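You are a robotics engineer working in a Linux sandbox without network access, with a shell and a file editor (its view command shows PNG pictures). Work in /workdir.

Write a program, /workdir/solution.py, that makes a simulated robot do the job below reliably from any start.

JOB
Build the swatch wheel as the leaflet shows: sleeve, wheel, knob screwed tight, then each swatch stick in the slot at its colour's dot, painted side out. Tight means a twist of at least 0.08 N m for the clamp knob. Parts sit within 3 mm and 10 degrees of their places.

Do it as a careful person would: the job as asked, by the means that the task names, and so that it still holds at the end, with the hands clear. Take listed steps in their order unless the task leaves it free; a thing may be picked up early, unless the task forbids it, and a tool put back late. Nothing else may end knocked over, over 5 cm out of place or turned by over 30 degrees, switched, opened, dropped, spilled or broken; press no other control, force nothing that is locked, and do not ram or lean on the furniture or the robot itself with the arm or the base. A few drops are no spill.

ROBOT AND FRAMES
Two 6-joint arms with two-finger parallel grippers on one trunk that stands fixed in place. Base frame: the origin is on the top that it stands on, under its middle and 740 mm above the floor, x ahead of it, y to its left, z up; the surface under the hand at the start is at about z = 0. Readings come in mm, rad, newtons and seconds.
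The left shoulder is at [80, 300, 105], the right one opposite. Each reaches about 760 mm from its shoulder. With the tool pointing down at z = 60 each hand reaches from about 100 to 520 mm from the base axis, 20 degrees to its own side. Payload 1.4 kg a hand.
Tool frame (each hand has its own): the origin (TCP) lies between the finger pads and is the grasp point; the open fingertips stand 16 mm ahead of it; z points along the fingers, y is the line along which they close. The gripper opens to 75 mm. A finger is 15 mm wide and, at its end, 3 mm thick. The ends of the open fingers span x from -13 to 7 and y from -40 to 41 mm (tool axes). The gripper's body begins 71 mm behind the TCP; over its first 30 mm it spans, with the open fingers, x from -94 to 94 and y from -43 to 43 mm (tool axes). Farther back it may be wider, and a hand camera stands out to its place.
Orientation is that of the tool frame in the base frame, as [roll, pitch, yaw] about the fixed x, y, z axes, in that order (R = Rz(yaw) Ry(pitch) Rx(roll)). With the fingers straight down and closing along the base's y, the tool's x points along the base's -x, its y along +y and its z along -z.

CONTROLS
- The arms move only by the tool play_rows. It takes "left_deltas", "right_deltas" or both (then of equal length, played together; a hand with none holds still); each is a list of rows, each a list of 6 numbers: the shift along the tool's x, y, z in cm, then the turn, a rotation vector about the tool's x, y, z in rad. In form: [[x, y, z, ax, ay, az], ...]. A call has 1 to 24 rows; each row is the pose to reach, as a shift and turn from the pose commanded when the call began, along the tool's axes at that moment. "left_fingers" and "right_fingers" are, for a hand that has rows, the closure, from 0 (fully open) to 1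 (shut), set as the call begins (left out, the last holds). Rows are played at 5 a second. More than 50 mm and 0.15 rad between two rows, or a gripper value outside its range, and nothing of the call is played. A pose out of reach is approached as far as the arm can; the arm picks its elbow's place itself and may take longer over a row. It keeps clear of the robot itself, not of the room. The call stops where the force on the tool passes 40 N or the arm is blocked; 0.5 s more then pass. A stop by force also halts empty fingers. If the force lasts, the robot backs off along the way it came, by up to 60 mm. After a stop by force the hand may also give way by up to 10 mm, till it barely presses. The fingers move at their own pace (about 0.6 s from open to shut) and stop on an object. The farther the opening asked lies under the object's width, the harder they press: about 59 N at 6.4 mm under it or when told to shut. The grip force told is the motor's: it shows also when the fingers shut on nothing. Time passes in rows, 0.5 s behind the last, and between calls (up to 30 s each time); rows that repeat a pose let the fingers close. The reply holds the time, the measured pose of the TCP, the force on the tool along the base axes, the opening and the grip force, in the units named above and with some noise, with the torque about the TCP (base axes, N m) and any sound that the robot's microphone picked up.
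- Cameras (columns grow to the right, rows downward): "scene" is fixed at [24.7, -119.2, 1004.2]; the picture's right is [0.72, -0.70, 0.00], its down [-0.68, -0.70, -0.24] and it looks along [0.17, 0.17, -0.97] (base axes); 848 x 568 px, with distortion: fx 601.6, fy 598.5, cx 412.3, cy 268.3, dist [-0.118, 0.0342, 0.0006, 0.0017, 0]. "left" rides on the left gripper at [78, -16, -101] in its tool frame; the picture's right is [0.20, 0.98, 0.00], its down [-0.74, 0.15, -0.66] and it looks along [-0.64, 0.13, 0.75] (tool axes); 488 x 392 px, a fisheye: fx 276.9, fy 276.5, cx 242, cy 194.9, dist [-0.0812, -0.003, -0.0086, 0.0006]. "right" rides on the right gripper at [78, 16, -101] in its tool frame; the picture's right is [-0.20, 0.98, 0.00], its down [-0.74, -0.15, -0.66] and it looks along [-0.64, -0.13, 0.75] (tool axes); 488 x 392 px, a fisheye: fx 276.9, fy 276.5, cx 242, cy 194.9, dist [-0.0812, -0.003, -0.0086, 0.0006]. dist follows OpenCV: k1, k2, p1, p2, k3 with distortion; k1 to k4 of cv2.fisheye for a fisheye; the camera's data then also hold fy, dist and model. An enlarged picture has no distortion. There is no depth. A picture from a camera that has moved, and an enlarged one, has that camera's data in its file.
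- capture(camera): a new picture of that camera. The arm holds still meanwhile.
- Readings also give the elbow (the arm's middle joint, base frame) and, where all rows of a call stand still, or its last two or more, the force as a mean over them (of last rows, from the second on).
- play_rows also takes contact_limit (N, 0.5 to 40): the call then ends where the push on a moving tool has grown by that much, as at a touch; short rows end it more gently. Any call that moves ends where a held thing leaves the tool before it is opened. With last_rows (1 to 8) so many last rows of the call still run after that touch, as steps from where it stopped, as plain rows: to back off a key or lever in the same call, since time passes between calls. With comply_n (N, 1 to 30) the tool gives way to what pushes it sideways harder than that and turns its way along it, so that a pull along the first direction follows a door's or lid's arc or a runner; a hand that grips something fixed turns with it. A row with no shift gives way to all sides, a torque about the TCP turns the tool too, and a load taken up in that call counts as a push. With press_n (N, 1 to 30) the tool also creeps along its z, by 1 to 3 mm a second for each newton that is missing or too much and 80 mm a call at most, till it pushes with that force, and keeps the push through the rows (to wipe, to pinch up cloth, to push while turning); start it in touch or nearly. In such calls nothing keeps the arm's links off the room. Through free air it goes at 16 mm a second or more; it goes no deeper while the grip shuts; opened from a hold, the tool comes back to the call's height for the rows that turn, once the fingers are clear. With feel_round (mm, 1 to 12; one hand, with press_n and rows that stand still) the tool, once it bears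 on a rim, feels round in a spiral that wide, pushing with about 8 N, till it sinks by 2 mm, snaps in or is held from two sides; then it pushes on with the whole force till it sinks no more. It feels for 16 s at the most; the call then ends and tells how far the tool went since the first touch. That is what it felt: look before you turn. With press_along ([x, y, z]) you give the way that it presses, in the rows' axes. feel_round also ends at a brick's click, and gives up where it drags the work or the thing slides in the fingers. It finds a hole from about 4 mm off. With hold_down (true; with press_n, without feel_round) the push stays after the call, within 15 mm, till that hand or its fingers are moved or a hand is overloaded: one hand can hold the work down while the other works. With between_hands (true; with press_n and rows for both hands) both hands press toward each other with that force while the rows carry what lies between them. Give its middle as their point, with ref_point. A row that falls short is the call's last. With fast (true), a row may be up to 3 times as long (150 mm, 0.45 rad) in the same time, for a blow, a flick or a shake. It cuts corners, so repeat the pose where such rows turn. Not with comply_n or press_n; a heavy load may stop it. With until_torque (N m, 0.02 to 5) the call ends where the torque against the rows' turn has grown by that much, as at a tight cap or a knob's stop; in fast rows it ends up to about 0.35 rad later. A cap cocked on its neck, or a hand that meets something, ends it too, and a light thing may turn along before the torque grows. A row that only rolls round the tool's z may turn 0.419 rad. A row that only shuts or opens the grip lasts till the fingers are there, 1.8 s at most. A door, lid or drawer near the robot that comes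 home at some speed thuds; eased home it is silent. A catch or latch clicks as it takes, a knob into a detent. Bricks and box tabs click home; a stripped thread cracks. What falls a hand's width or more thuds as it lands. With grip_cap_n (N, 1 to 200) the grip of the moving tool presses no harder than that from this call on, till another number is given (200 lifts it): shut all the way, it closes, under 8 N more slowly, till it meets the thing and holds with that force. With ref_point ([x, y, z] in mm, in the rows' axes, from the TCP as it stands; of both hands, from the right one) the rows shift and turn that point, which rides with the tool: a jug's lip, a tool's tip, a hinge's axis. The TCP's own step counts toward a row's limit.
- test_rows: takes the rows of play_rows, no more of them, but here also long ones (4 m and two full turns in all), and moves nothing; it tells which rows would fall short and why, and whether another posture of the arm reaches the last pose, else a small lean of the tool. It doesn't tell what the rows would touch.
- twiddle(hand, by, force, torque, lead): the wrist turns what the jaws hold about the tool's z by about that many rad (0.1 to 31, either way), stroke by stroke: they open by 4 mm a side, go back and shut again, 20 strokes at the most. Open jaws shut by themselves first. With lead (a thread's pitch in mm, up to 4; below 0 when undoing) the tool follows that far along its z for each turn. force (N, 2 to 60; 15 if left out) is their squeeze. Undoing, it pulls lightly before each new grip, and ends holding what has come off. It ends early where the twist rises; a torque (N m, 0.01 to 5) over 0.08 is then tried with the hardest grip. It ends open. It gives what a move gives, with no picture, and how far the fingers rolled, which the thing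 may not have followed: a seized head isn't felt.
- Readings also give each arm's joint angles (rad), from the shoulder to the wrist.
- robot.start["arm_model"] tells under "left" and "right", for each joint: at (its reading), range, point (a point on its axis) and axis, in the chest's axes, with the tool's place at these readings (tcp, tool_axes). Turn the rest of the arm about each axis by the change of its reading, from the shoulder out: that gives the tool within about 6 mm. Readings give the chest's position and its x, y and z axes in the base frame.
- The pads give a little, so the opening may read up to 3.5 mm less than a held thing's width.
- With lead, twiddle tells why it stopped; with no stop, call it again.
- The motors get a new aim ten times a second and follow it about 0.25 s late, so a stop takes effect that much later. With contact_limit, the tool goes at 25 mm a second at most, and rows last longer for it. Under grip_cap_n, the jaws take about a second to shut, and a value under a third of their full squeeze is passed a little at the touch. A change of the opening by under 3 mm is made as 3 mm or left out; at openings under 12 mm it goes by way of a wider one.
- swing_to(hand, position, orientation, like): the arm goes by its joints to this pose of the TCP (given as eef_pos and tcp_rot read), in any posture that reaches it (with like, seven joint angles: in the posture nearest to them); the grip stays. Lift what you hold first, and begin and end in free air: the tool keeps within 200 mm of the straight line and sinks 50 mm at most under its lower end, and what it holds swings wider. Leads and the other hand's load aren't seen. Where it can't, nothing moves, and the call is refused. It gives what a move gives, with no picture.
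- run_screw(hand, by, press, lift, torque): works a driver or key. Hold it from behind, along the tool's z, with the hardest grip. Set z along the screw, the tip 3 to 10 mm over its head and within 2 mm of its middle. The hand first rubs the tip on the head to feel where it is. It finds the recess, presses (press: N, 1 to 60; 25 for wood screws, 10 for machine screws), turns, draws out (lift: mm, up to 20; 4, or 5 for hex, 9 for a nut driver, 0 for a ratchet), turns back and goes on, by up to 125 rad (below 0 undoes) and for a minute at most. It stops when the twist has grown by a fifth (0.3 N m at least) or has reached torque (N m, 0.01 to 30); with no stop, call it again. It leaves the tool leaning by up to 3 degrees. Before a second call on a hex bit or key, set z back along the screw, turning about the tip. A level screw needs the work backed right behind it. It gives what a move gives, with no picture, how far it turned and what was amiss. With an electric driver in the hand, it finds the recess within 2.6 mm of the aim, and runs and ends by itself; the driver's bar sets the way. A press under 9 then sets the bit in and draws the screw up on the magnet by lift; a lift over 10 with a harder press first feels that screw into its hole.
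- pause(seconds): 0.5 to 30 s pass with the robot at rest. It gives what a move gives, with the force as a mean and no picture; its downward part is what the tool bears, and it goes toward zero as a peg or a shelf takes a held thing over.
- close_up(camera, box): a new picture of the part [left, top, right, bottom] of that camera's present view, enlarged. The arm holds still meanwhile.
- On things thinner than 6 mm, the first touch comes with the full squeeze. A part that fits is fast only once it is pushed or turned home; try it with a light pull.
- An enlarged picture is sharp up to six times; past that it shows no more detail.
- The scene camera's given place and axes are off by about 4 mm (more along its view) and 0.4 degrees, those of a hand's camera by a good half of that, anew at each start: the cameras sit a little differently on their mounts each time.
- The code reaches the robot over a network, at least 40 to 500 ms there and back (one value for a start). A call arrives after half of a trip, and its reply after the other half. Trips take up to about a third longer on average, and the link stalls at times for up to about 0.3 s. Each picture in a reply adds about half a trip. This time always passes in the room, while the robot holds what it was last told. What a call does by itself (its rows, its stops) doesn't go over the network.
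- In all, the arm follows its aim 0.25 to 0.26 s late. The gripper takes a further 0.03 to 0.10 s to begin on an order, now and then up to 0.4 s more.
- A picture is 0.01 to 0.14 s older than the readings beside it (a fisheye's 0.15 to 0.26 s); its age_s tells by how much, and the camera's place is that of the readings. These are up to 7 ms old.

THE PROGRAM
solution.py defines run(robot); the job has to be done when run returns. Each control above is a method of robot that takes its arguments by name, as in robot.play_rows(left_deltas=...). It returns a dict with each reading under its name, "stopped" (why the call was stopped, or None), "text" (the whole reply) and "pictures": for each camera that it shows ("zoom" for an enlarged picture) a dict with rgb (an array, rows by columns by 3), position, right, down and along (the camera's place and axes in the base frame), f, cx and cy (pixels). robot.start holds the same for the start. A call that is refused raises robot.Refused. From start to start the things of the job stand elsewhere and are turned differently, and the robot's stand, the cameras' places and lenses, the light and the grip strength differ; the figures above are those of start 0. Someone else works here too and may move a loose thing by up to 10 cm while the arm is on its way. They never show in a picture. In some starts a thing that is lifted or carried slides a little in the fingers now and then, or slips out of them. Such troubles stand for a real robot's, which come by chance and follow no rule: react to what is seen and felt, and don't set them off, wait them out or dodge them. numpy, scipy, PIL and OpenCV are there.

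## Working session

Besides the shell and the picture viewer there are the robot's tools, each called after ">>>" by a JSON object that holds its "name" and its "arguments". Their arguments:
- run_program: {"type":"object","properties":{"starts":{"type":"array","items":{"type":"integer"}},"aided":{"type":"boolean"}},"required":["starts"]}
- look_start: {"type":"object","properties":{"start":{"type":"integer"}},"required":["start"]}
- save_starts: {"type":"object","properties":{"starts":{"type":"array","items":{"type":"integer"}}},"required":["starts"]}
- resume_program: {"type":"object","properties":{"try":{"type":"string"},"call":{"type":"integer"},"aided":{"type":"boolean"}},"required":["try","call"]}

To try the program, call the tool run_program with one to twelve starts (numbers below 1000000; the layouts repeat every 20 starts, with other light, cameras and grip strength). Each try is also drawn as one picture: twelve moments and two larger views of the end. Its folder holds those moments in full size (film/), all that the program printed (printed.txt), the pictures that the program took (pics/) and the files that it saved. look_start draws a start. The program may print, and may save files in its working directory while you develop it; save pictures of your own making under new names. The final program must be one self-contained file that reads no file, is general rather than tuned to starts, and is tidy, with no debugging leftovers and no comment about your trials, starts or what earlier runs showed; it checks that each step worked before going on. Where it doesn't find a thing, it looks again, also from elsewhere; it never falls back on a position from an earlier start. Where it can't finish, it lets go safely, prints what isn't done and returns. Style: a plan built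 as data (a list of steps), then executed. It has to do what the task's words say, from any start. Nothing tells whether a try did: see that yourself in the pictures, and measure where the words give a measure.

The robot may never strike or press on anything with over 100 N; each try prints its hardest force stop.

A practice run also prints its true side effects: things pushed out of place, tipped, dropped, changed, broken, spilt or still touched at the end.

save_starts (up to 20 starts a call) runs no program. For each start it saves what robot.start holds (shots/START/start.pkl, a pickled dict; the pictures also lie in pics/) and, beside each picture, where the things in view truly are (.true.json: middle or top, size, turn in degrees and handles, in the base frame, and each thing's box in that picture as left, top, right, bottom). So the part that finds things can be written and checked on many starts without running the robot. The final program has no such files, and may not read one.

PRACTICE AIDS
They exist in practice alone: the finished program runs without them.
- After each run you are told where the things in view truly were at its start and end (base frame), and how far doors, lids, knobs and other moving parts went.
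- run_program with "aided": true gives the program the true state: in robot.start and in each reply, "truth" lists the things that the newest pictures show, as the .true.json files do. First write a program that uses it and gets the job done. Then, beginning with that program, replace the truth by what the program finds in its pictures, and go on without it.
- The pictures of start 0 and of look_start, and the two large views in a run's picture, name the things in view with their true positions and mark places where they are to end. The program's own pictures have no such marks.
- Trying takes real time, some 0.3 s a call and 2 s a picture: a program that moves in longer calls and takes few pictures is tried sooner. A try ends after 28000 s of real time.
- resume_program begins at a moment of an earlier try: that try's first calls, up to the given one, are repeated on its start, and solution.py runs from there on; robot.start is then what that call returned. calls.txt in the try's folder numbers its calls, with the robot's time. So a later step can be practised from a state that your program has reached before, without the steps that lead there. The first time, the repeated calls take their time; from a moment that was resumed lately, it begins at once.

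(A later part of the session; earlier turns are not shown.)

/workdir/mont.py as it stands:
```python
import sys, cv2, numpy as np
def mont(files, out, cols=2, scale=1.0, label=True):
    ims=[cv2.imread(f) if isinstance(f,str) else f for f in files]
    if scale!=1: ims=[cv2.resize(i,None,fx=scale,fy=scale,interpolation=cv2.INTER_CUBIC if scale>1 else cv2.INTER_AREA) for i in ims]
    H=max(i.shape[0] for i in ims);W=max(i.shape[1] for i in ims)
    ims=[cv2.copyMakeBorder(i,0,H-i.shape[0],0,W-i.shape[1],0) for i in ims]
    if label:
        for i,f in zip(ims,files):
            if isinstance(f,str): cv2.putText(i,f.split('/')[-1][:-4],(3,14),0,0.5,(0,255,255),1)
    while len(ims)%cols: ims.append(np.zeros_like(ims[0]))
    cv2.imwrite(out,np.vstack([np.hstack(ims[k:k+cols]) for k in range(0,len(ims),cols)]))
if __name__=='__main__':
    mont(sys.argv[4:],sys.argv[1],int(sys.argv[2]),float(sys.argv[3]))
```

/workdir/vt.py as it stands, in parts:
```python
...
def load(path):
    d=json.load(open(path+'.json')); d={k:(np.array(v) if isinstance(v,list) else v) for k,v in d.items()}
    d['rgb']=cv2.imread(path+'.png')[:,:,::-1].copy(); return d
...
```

View /workdir/view/a.png

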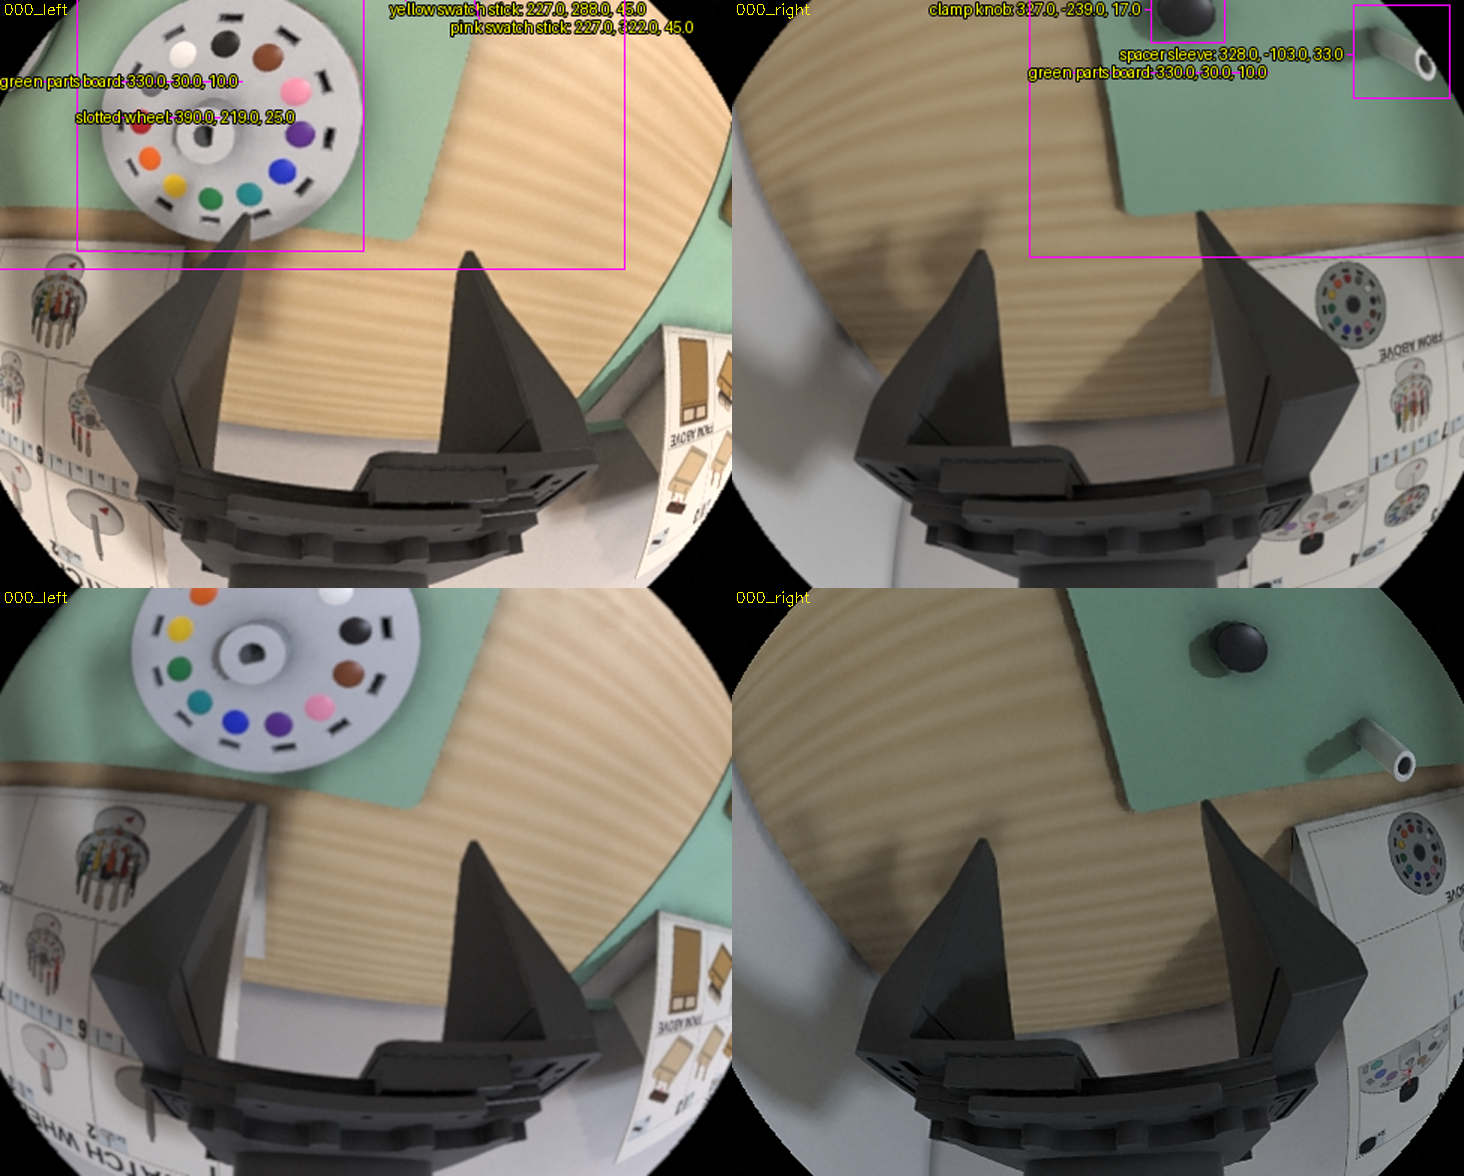

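View /workdir/start0/pics/000_scene.png

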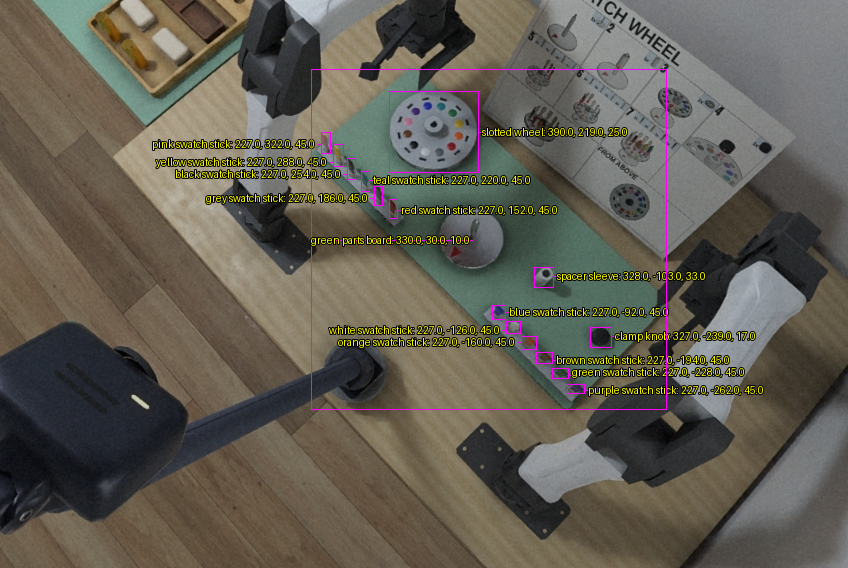

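```bash
cd /workdir; P=runs/004_start5/pics; python3 mont.py view/a.png 4 1 $P/003_left.png $P/004_zoom.png $P/006_left.png $P/008_zoom.png $P/012_left.png $P/013_zoom.png $P/017_left.png $P/018_zoom.png $P/022_left.png $P/023_zoom.png $P/028_right.png $P/029_zoom.png $P/033_right.png $P/034_zoom.png $P/037_right.png
```

```text
(no output)
```

View /workdir/view/a.png

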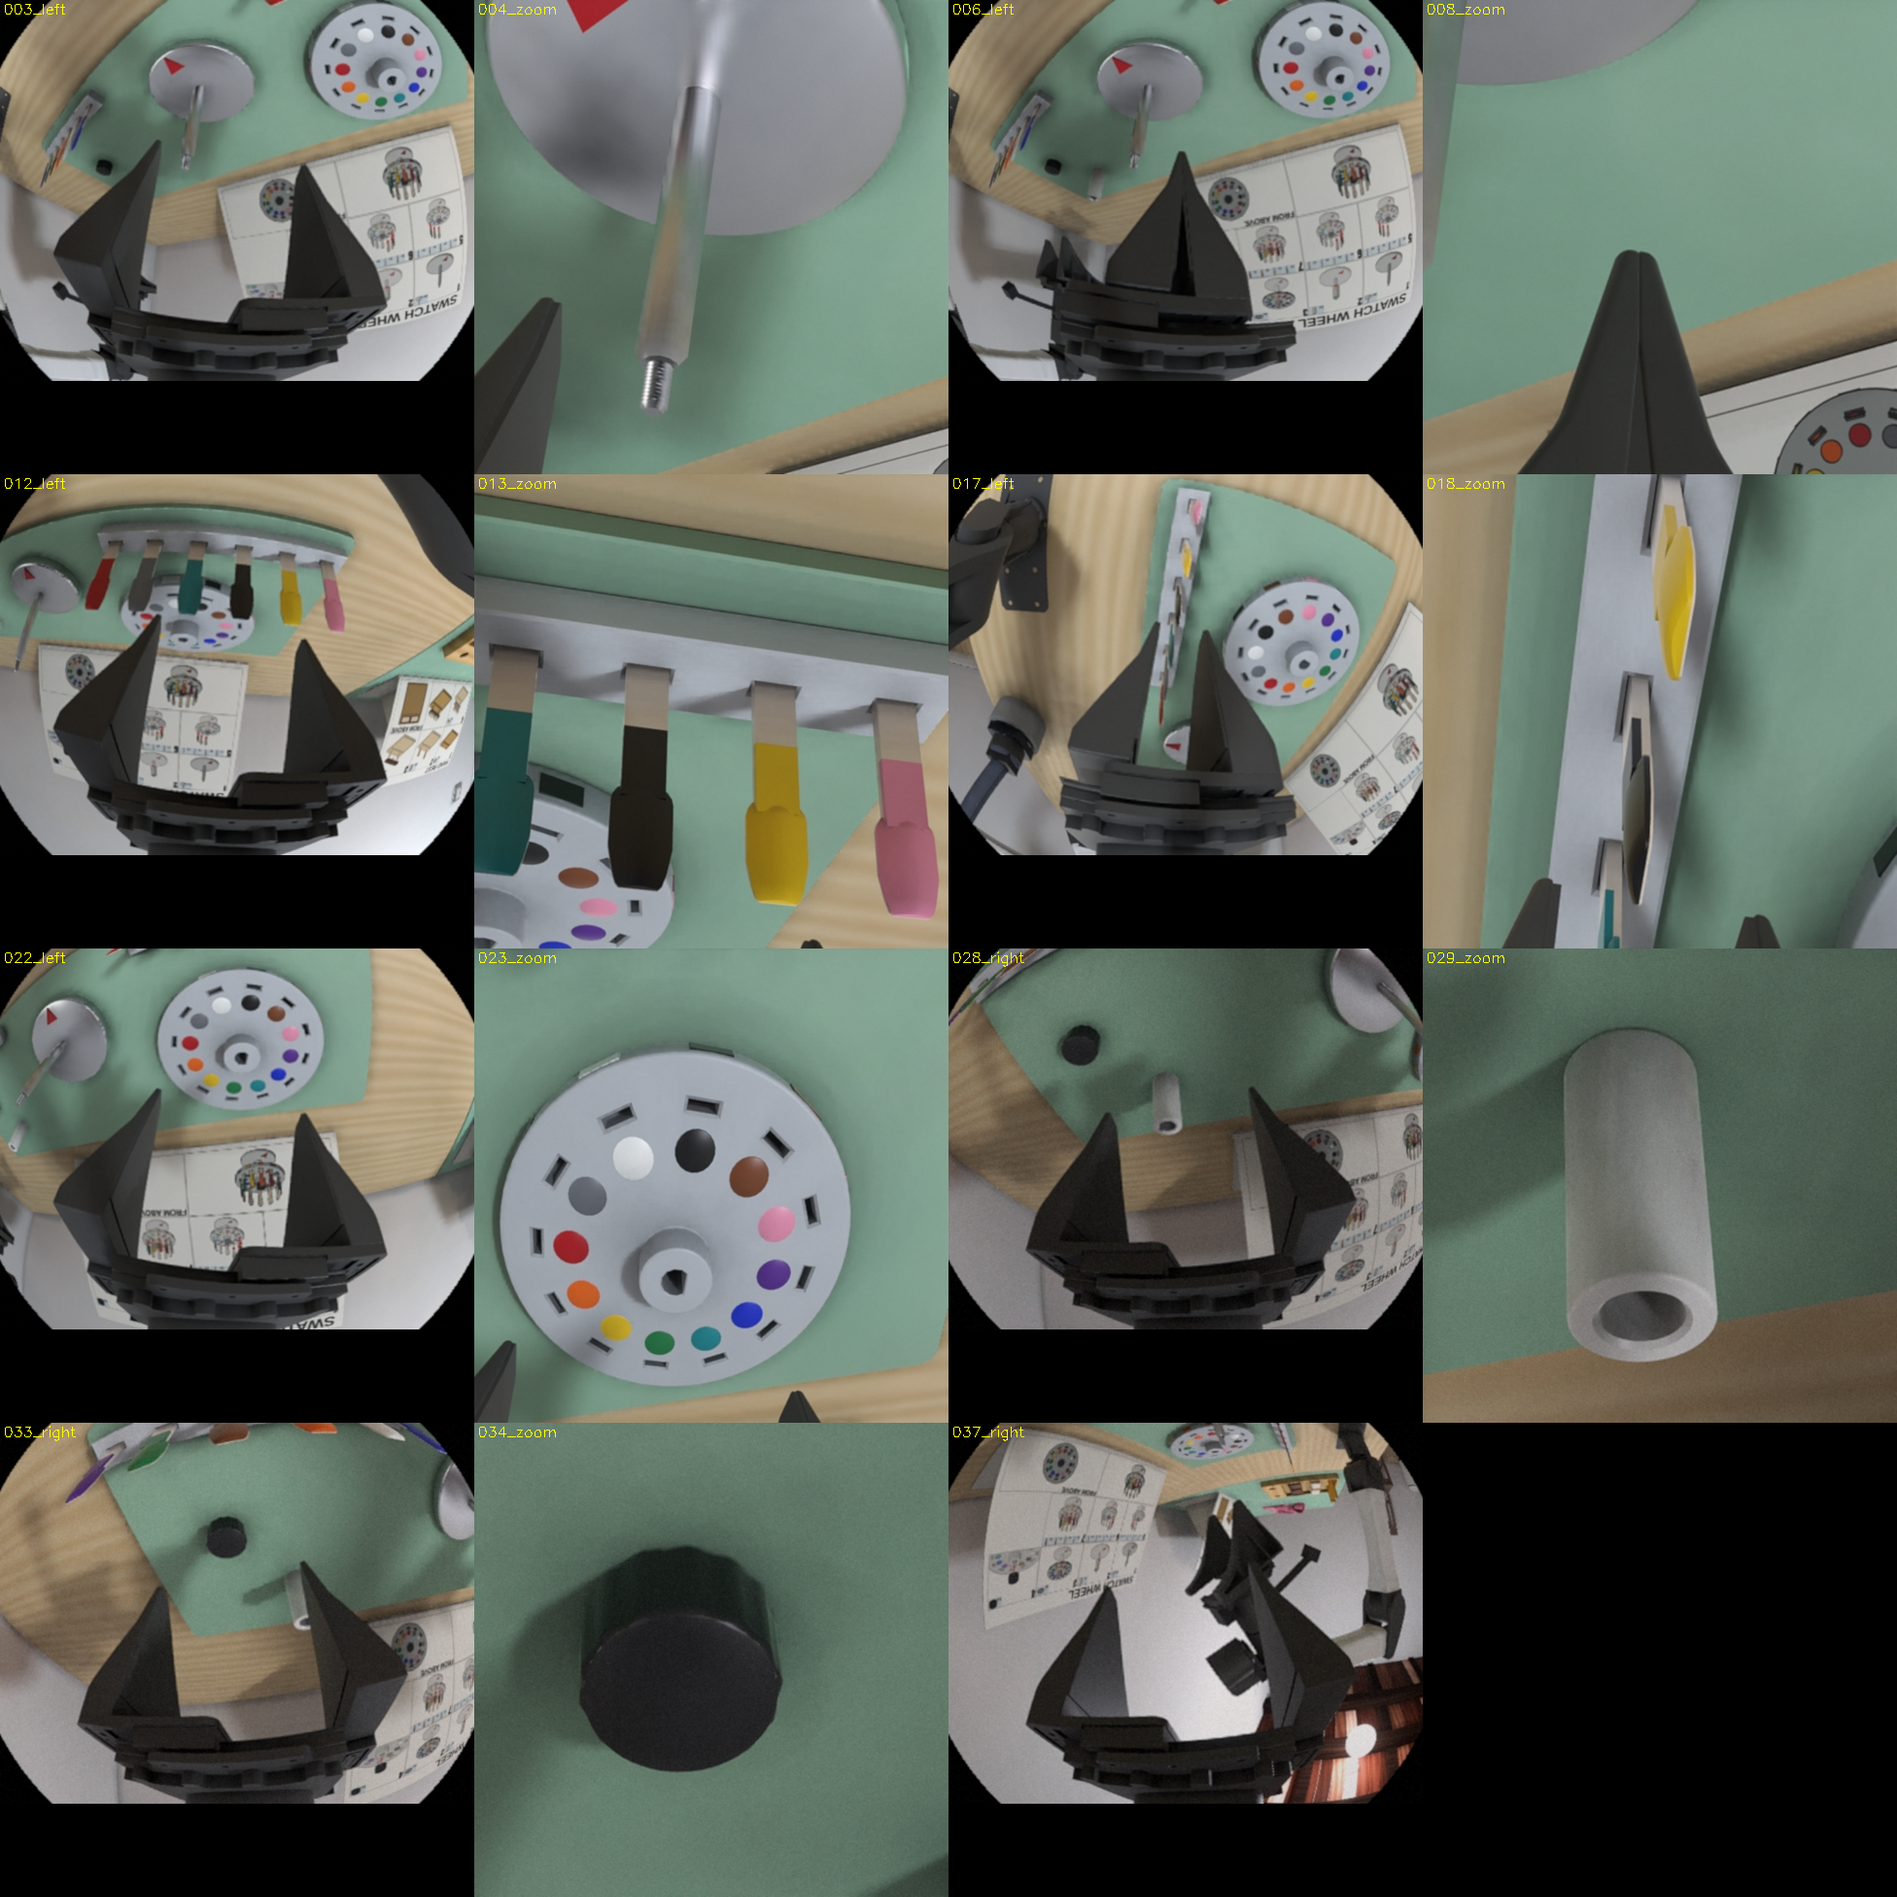

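```bash
cd /workdir; python3 feas.py; python3 -c "
import pickle,numpy as np
np.set_printoptions(precision=4,suppress=True,linewidth=200)
for s in (0,7):
  st=pickle.load(open(f'shots/{s}/start.pkl','rb'))
  for h in ('left','right')[:2-(s>0)]:
    m=st['arm_model'][h]
    for k,v in m.items(): print(h,k,np.array(v).tolist())
print([ (k,type(v).__name__) for k,v in st.items()])
for s in range(20):
  st=pickle.load(open(f'shots/{s}/start.pkl','rb')); print(s,np.round(st['pictures']['scene']['position']),end=' ')
"
```

```text
red
    left -90 0:1(w4) 10:11(w4) 20:21(w4) 30:29(r4) 40:32(r4)
    left 0 0:2(w4) 10:9(w4) 20:14(w4) 30:20(w4) 40:24(w4)
    right 90 20:19(r4) 30:33(w4) 40:45(w4)
    right 0 30:6(r4) 40:12(r4)
orange
    left -90 20:17(r4) 30:37(r4) 40:51(w4)
    right 90 0:0(w4) 10:6(w4) 20:12(w4) 30:17(w4) 40:22(w4)
    right -90 -40:21(w6) -30:18(w6) -20:13(r6) -10:6(r6) 0:-2(r6)
    right 0 0:-2(w4) 10:10(w4) 20:21(w4) 30:32(r4) 40:33(r3)
yellow
    left -90 10:6(w4) 20:10(r4) 30:6(r4) 40:1(r4)
    left 0 -20:3(r4) -10:8(w4) 0:1(w4)
green
    left -90 30:18(w4) 40:26(w4)
    right 90 -40:-0(r4) -30:2(w6) -20:-1(w6)
    right -90 0:-2(w4) 10:7(w4) 20:-1(r6)
    right 0 0:-2(w4) 10:8(w4) 20:18(w4) 30:28(w4) 40:26(r3)
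teal
    left 90 -40:0(w4) -30:0(w4) -20:-1(w4)
blue
    right 0 -20:3(w4) -10:-1(w4)
purple
    right -90 20:5(r4) 30:-2(r6)
pink
    left 90 10:8(w4) 20:11(r4) 30:7(r4) 40:2(r4)
    left 0 -20:3(r4) -10:6(w4) 0:1(w4)
brown
black
    left 90 0:2(w4) 10:9(r4) 20:5(r4)
    left 0 0:3(w4) 10:10(w4) 20:17(w4) 30:24(w4) 40:24(r3)
    right 90 40:18(w4)
white
    left -90 10:2(w4) 20:-2(w4)
    left 0 10:-1(r4) 20:6(r4) 30:13(r4) 40:18(r4)
    right 90 20:13(w4) 30:28(w4) 40:37(r3)
    right 0 -20:3(r4) -10:4(w4)
grey
    left 90 -40:16(w4) -30:15(w4) -20:12(w4) -10:9(w4) 0:5(w4)
    left -90 -10:-0(w4) 0:4(w4) 10:8(w4) 20:11(w4) 30:14(w4) 40:15(w4)
    left 0 0:3(w4) 10:13(w4) 20:23(w4) 30:32(r4) 40:30(r3)
    right 90 30:33(r4) 40:51(w4)
left at [0.0082, 0.43476, 0.0, 1.2898, 1.42733, 1.56312, 0.01082]
left range [[-2.58309, 3.01942], [-1.53589, 2.05949], [0.0, 0.0], [0.03491, 3.05433], [-1.53589, 1.53589], [0.03491, 3.10669], [-2.05949, 2.05949]]
left point [[60.0, 300.0, -40.9], [80.0, 299.8, 0.0], [80.0, 299.8, 0.0], [191.2, 298.9, 239.5], [442.5, 296.8, 261.2], [481.2, 296.5, 186.8], [441.4, 296.6, 151.9]]
left axis [[0.0, 0.0, -1.0], [0.0082, 1.0, 0.0], [0.0, 0.0, 0.0], [0.0082, 1.0, 0.0], [0.0082, 1.0, 0.0], [0.9999, -0.0082, -0.0104], [0.0104, 0.0075, 0.9999]]
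left slides [False, False, False, False, False, False, False]
left tcp [396.0, 295.5, 21.4]
left tool_axes [[-0.9999, -0.0026, 0.0105], [-0.0027, 1.0, -0.0075], [-0.0104, -0.0075, -0.9999]]
right at [0.0082, 0.43965, 0.0, 1.27357, 1.4481, 1.56539, 0.01047]
right range [[-2.58309, 3.01942], [-1.53589, 2.05949], [0.0, 0.0], [0.03491, 3.05433], [-1.53589, 1.53589], [0.03491, 3.10669], [-2.05949, 2.05949]]
right point [[60.0, -300.0, -40.9], [80.0, -299.8, 0.0], [80.0, -299.8, 0.0], [192.4, -298.9, 238.9], [443.4, -296.8, 263.5], [481.4, -296.5, 188.8], [441.2, -296.7, 154.2]]
right axis [[0.0, 0.0, 1.0], [-0.0082, 1.0, 0.0], [0.0, 0.0, 0.0], [-0.0082, 1.0, 0.0], [-0.0082, 1.0, 0.0], [-0.9998, -0.0082, 0.0199], [-0.0199, 0.0052, -0.9998]]
right slides [False, False, False, False, False, False, False]
right tcp [394.6, -295.9, 24.2]
right tool_axes [[-0.9998, 0.0023, 0.0199], [0.0024, 1.0, 0.0052], [-0.0199, 0.0052, -0.9998]]
left at [0.00925, 0.43197, 0.0, 1.2809, 1.42227, 1.56294, 0.01012]
left range [[-2.58309, 3.01942], [-1.53589, 2.05949], [0.0, 0.0], [0.03491, 3.05433], [-1.53589, 1.53589], [0.03491, 3.10669], [-2.05949, 2.05949]]
left point [[60.0, 300.0, -40.9], [80.0, 299.8, 0.0], [80.0, 299.8, 0.0], [190.5, 298.8, 239.8], [441.6, 296.4, 264.5], [481.5, 296.1, 190.7], [442.3, 296.2, 155.2]]
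left axis [[0.0, 0.0, -1.0], [0.0092, 1.0, 0.0], [0.0, 0.0, 0.0], [0.0092, 1.0, 0.0], [0.0092, 1.0, 0.0], [0.9999, -0.0092, 0.0064], [-0.0063, 0.0079, 1.0]]
left slides [False, False, False, False, False, False, False]
left tcp [399.1, 295.1, 23.9]
left tool_axes [[-1.0, -0.0009, -0.0063], [-0.0008, 1.0, -0.0079], [0.0063, -0.0079, -1.0]]
[('stopped', 'NoneType'), ('text', 'str'), ('clock', 'float'), ('left_eef_pos', 'list'), ('left_tcp_rot', 'list'), ('left_contact_force', 'list'), ('left_torque', 'list'), ('left_width', 'float'), ('left_grasp_force', 'float'), ('left_joint angles', 'list'), ('left_elbow', 'list'), ('right_eef_pos', 'list'), ('right_tcp_rot', 'list'), ('right_contact_force', 'list'), ('right_torque', 'list'), ('right_width', 'float'), ('right_grasp_force', 'float'), ('right_joint angles', 'list'), ('right_elbow', 'list'), ('chest position', 'list'), ('chest axes', 'list'), ('pictures', 'dict'), ('arm_model', 'dict')]
0 [  25. -119. 1004.] 1 [-343. 1440.  689.] 2 [-328. 1049.  427.] 3 [-475. 1412.  591.] 4 [-499.  890.  565.] 5 [-87.  14. 997.] 6 [  62.  -43. 1033.] 7 [-415. 1405.  653.] 8 [122. 842. 383.] 9 [-576.  906.  383.] 10 [-35. -38. 998.] 11 [-513. 1396.  562.] 12 [ -12. -196.  989.] 13 [-1331.  2166.   670.] 14 [-117.  771.  370.] 15 [-481.  945.  525.] 16 [-277. 1422.  773.] 17 [-66. 814. 374.] 18 [-234.  645.  535.] 19 [-520.  950.  367.] 
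```

```bash
cd /workdir; python3 mont.py view/a.png 3 0.75 shots/{1,2,3,4,6,9}/pics/000_scene.png; cat shots/7/pics/000_scene.true.json | python3 -c "
import json,sys
d=json.load(sys.stdin)
d=d if isinstance(d,list) else d.get('things',d)
for t in d: print(t)" | cut -c1-260 | head -30
```

```text
{'name': 'spacer sleeve', 'centre': [425.0, -112.0, 33.0], 'size': [20.0, 20.0, 50.0], 'yaw': 130.0, 'tilt': 0, 'foot_top_z': [8.0, 58.0], 'box': [388, 275, 397, 296]}
{'name': 'slotted wheel', 'centre': [365.0, 235.0, 25.0], 'size': [152.0, 152.0, 33.0], 'yaw': -70.0, 'tilt': 0, 'foot_top_z': [8.0, 41.0], 'box': [301, 328, 375, 365]}
{'name': 'red swatch stick', 'centre': [227.0, 152.0, 45.0], 'size': [16.0, 4.0, 74.0], 'yaw': -90.0, 'tilt': 2, 'foot_top_z': [8.0, 82.0], 'box': [411, 314, 416, 344]}
{'name': 'orange swatch stick', 'centre': [227.0, -160.0, 45.0], 'size': [16.0, 4.0, 74.0], 'yaw': -90.0, 'tilt': 2, 'foot_top_z': [8.0, 82.0], 'box': [469, 273, 473, 298]}
{'name': 'yellow swatch stick', 'centre': [227.0, 288.0, 45.0], 'size': [16.0, 4.0, 74.0], 'yaw': -90.0, 'tilt': 2, 'foot_top_z': [8.0, 82.0], 'box': [379, 338, 385, 369]}
{'name': 'green swatch stick', 'centre': [227.0, -228.0, 45.0], 'size': [16.0, 4.0, 74.0], 'yaw': -90.0, 'tilt': 2, 'foot_top_z': [8.0, 82.0], 'box': [480, 265, 483, 289]}
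{'name': 'teal swatch stick', 'centre': [227.0, 220.0, 45.0], 'size': [16.0, 4.0, 74.0], 'yaw': -90.0, 'tilt': 2, 'foot_top_z': [8.0, 82.0], 'box': [396, 326, 401, 356]}
{'name': 'blue swatch stick', 'centre': [227.0, -92.0, 45.0], 'size': [16.0, 4.0, 74.0], 'yaw': -90.0, 'tilt': 2, 'foot_top_z': [8.0, 82.0], 'box': [459, 281, 462, 306]}
{'name': 'purple swatch stick', 'centre': [227.0, -262.0, 45.0], 'size': [16.0, 4.0, 74.0], 'yaw': -90.0, 'tilt': 2, 'foot_top_z': [8.0, 82.0], 'box': [485, 262, 487, 285]}
{'name': 'pink swatch stick', 'centre': [227.0, 322.0, 45.0], 'size': [16.0, 4.0, 74.0], 'yaw': -90.0, 'tilt': 2, 'foot_top_z': [8.0, 82.0], 'box': [370, 344, 376, 376]}
{'name': 'brown swatch stick', 'centre': [227.0, -194.0, 45.0], 'size': [16.0, 4.0, 74.0], 'yaw': -90.0, 'tilt': 2, 'foot_top_z': [8.0, 82.0], 'box': [475, 269, 478, 294]}
{'name': 'black swatch stick', 'centre': [227.0, 254.0, 45.0], 'size': [16.0, 4.0, 74.0], 'yaw': -90.0, 'tilt': 2, 'foot_top_z': [8.0, 82.0], 'box': [388, 331, 393, 362]}
{'name': 'white swatch stick', 'centre': [227.0, -126.0, 45.0], 'size': [16.0, 4.0, 74.0], 'yaw': -90.0, 'tilt': 2, 'foot_top_z': [8.0, 82.0], 'box': [464, 276, 468, 302]}
{'name': 'grey swatch stick', 'centre': [227.0, 186.0, 45.0], 'size': [16.0, 4.0, 74.0], 'yaw': -90.0, 'tilt': 2, 'foot_top_z': [8.0, 82.0], 'box': [403, 320, 409, 349]}
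{'name': 'clamp knob', 'centre': [360.0, -205.0, 17.0], 'size': [28.0, 28.0, 18.0], 'yaw': -90.0, 'tilt': 0, 'foot_top_z': [8.0, 26.0]}
{'name': 'green parts board', 'centre': [330.0, 30.0, 10.0], 'size': [630.0, 260.0, 20.0], 'yaw': -90.0, 'tilt': 0, 'foot_top_z': [0.0, 20.0], 'box': [273, 275, 497, 390]}
```

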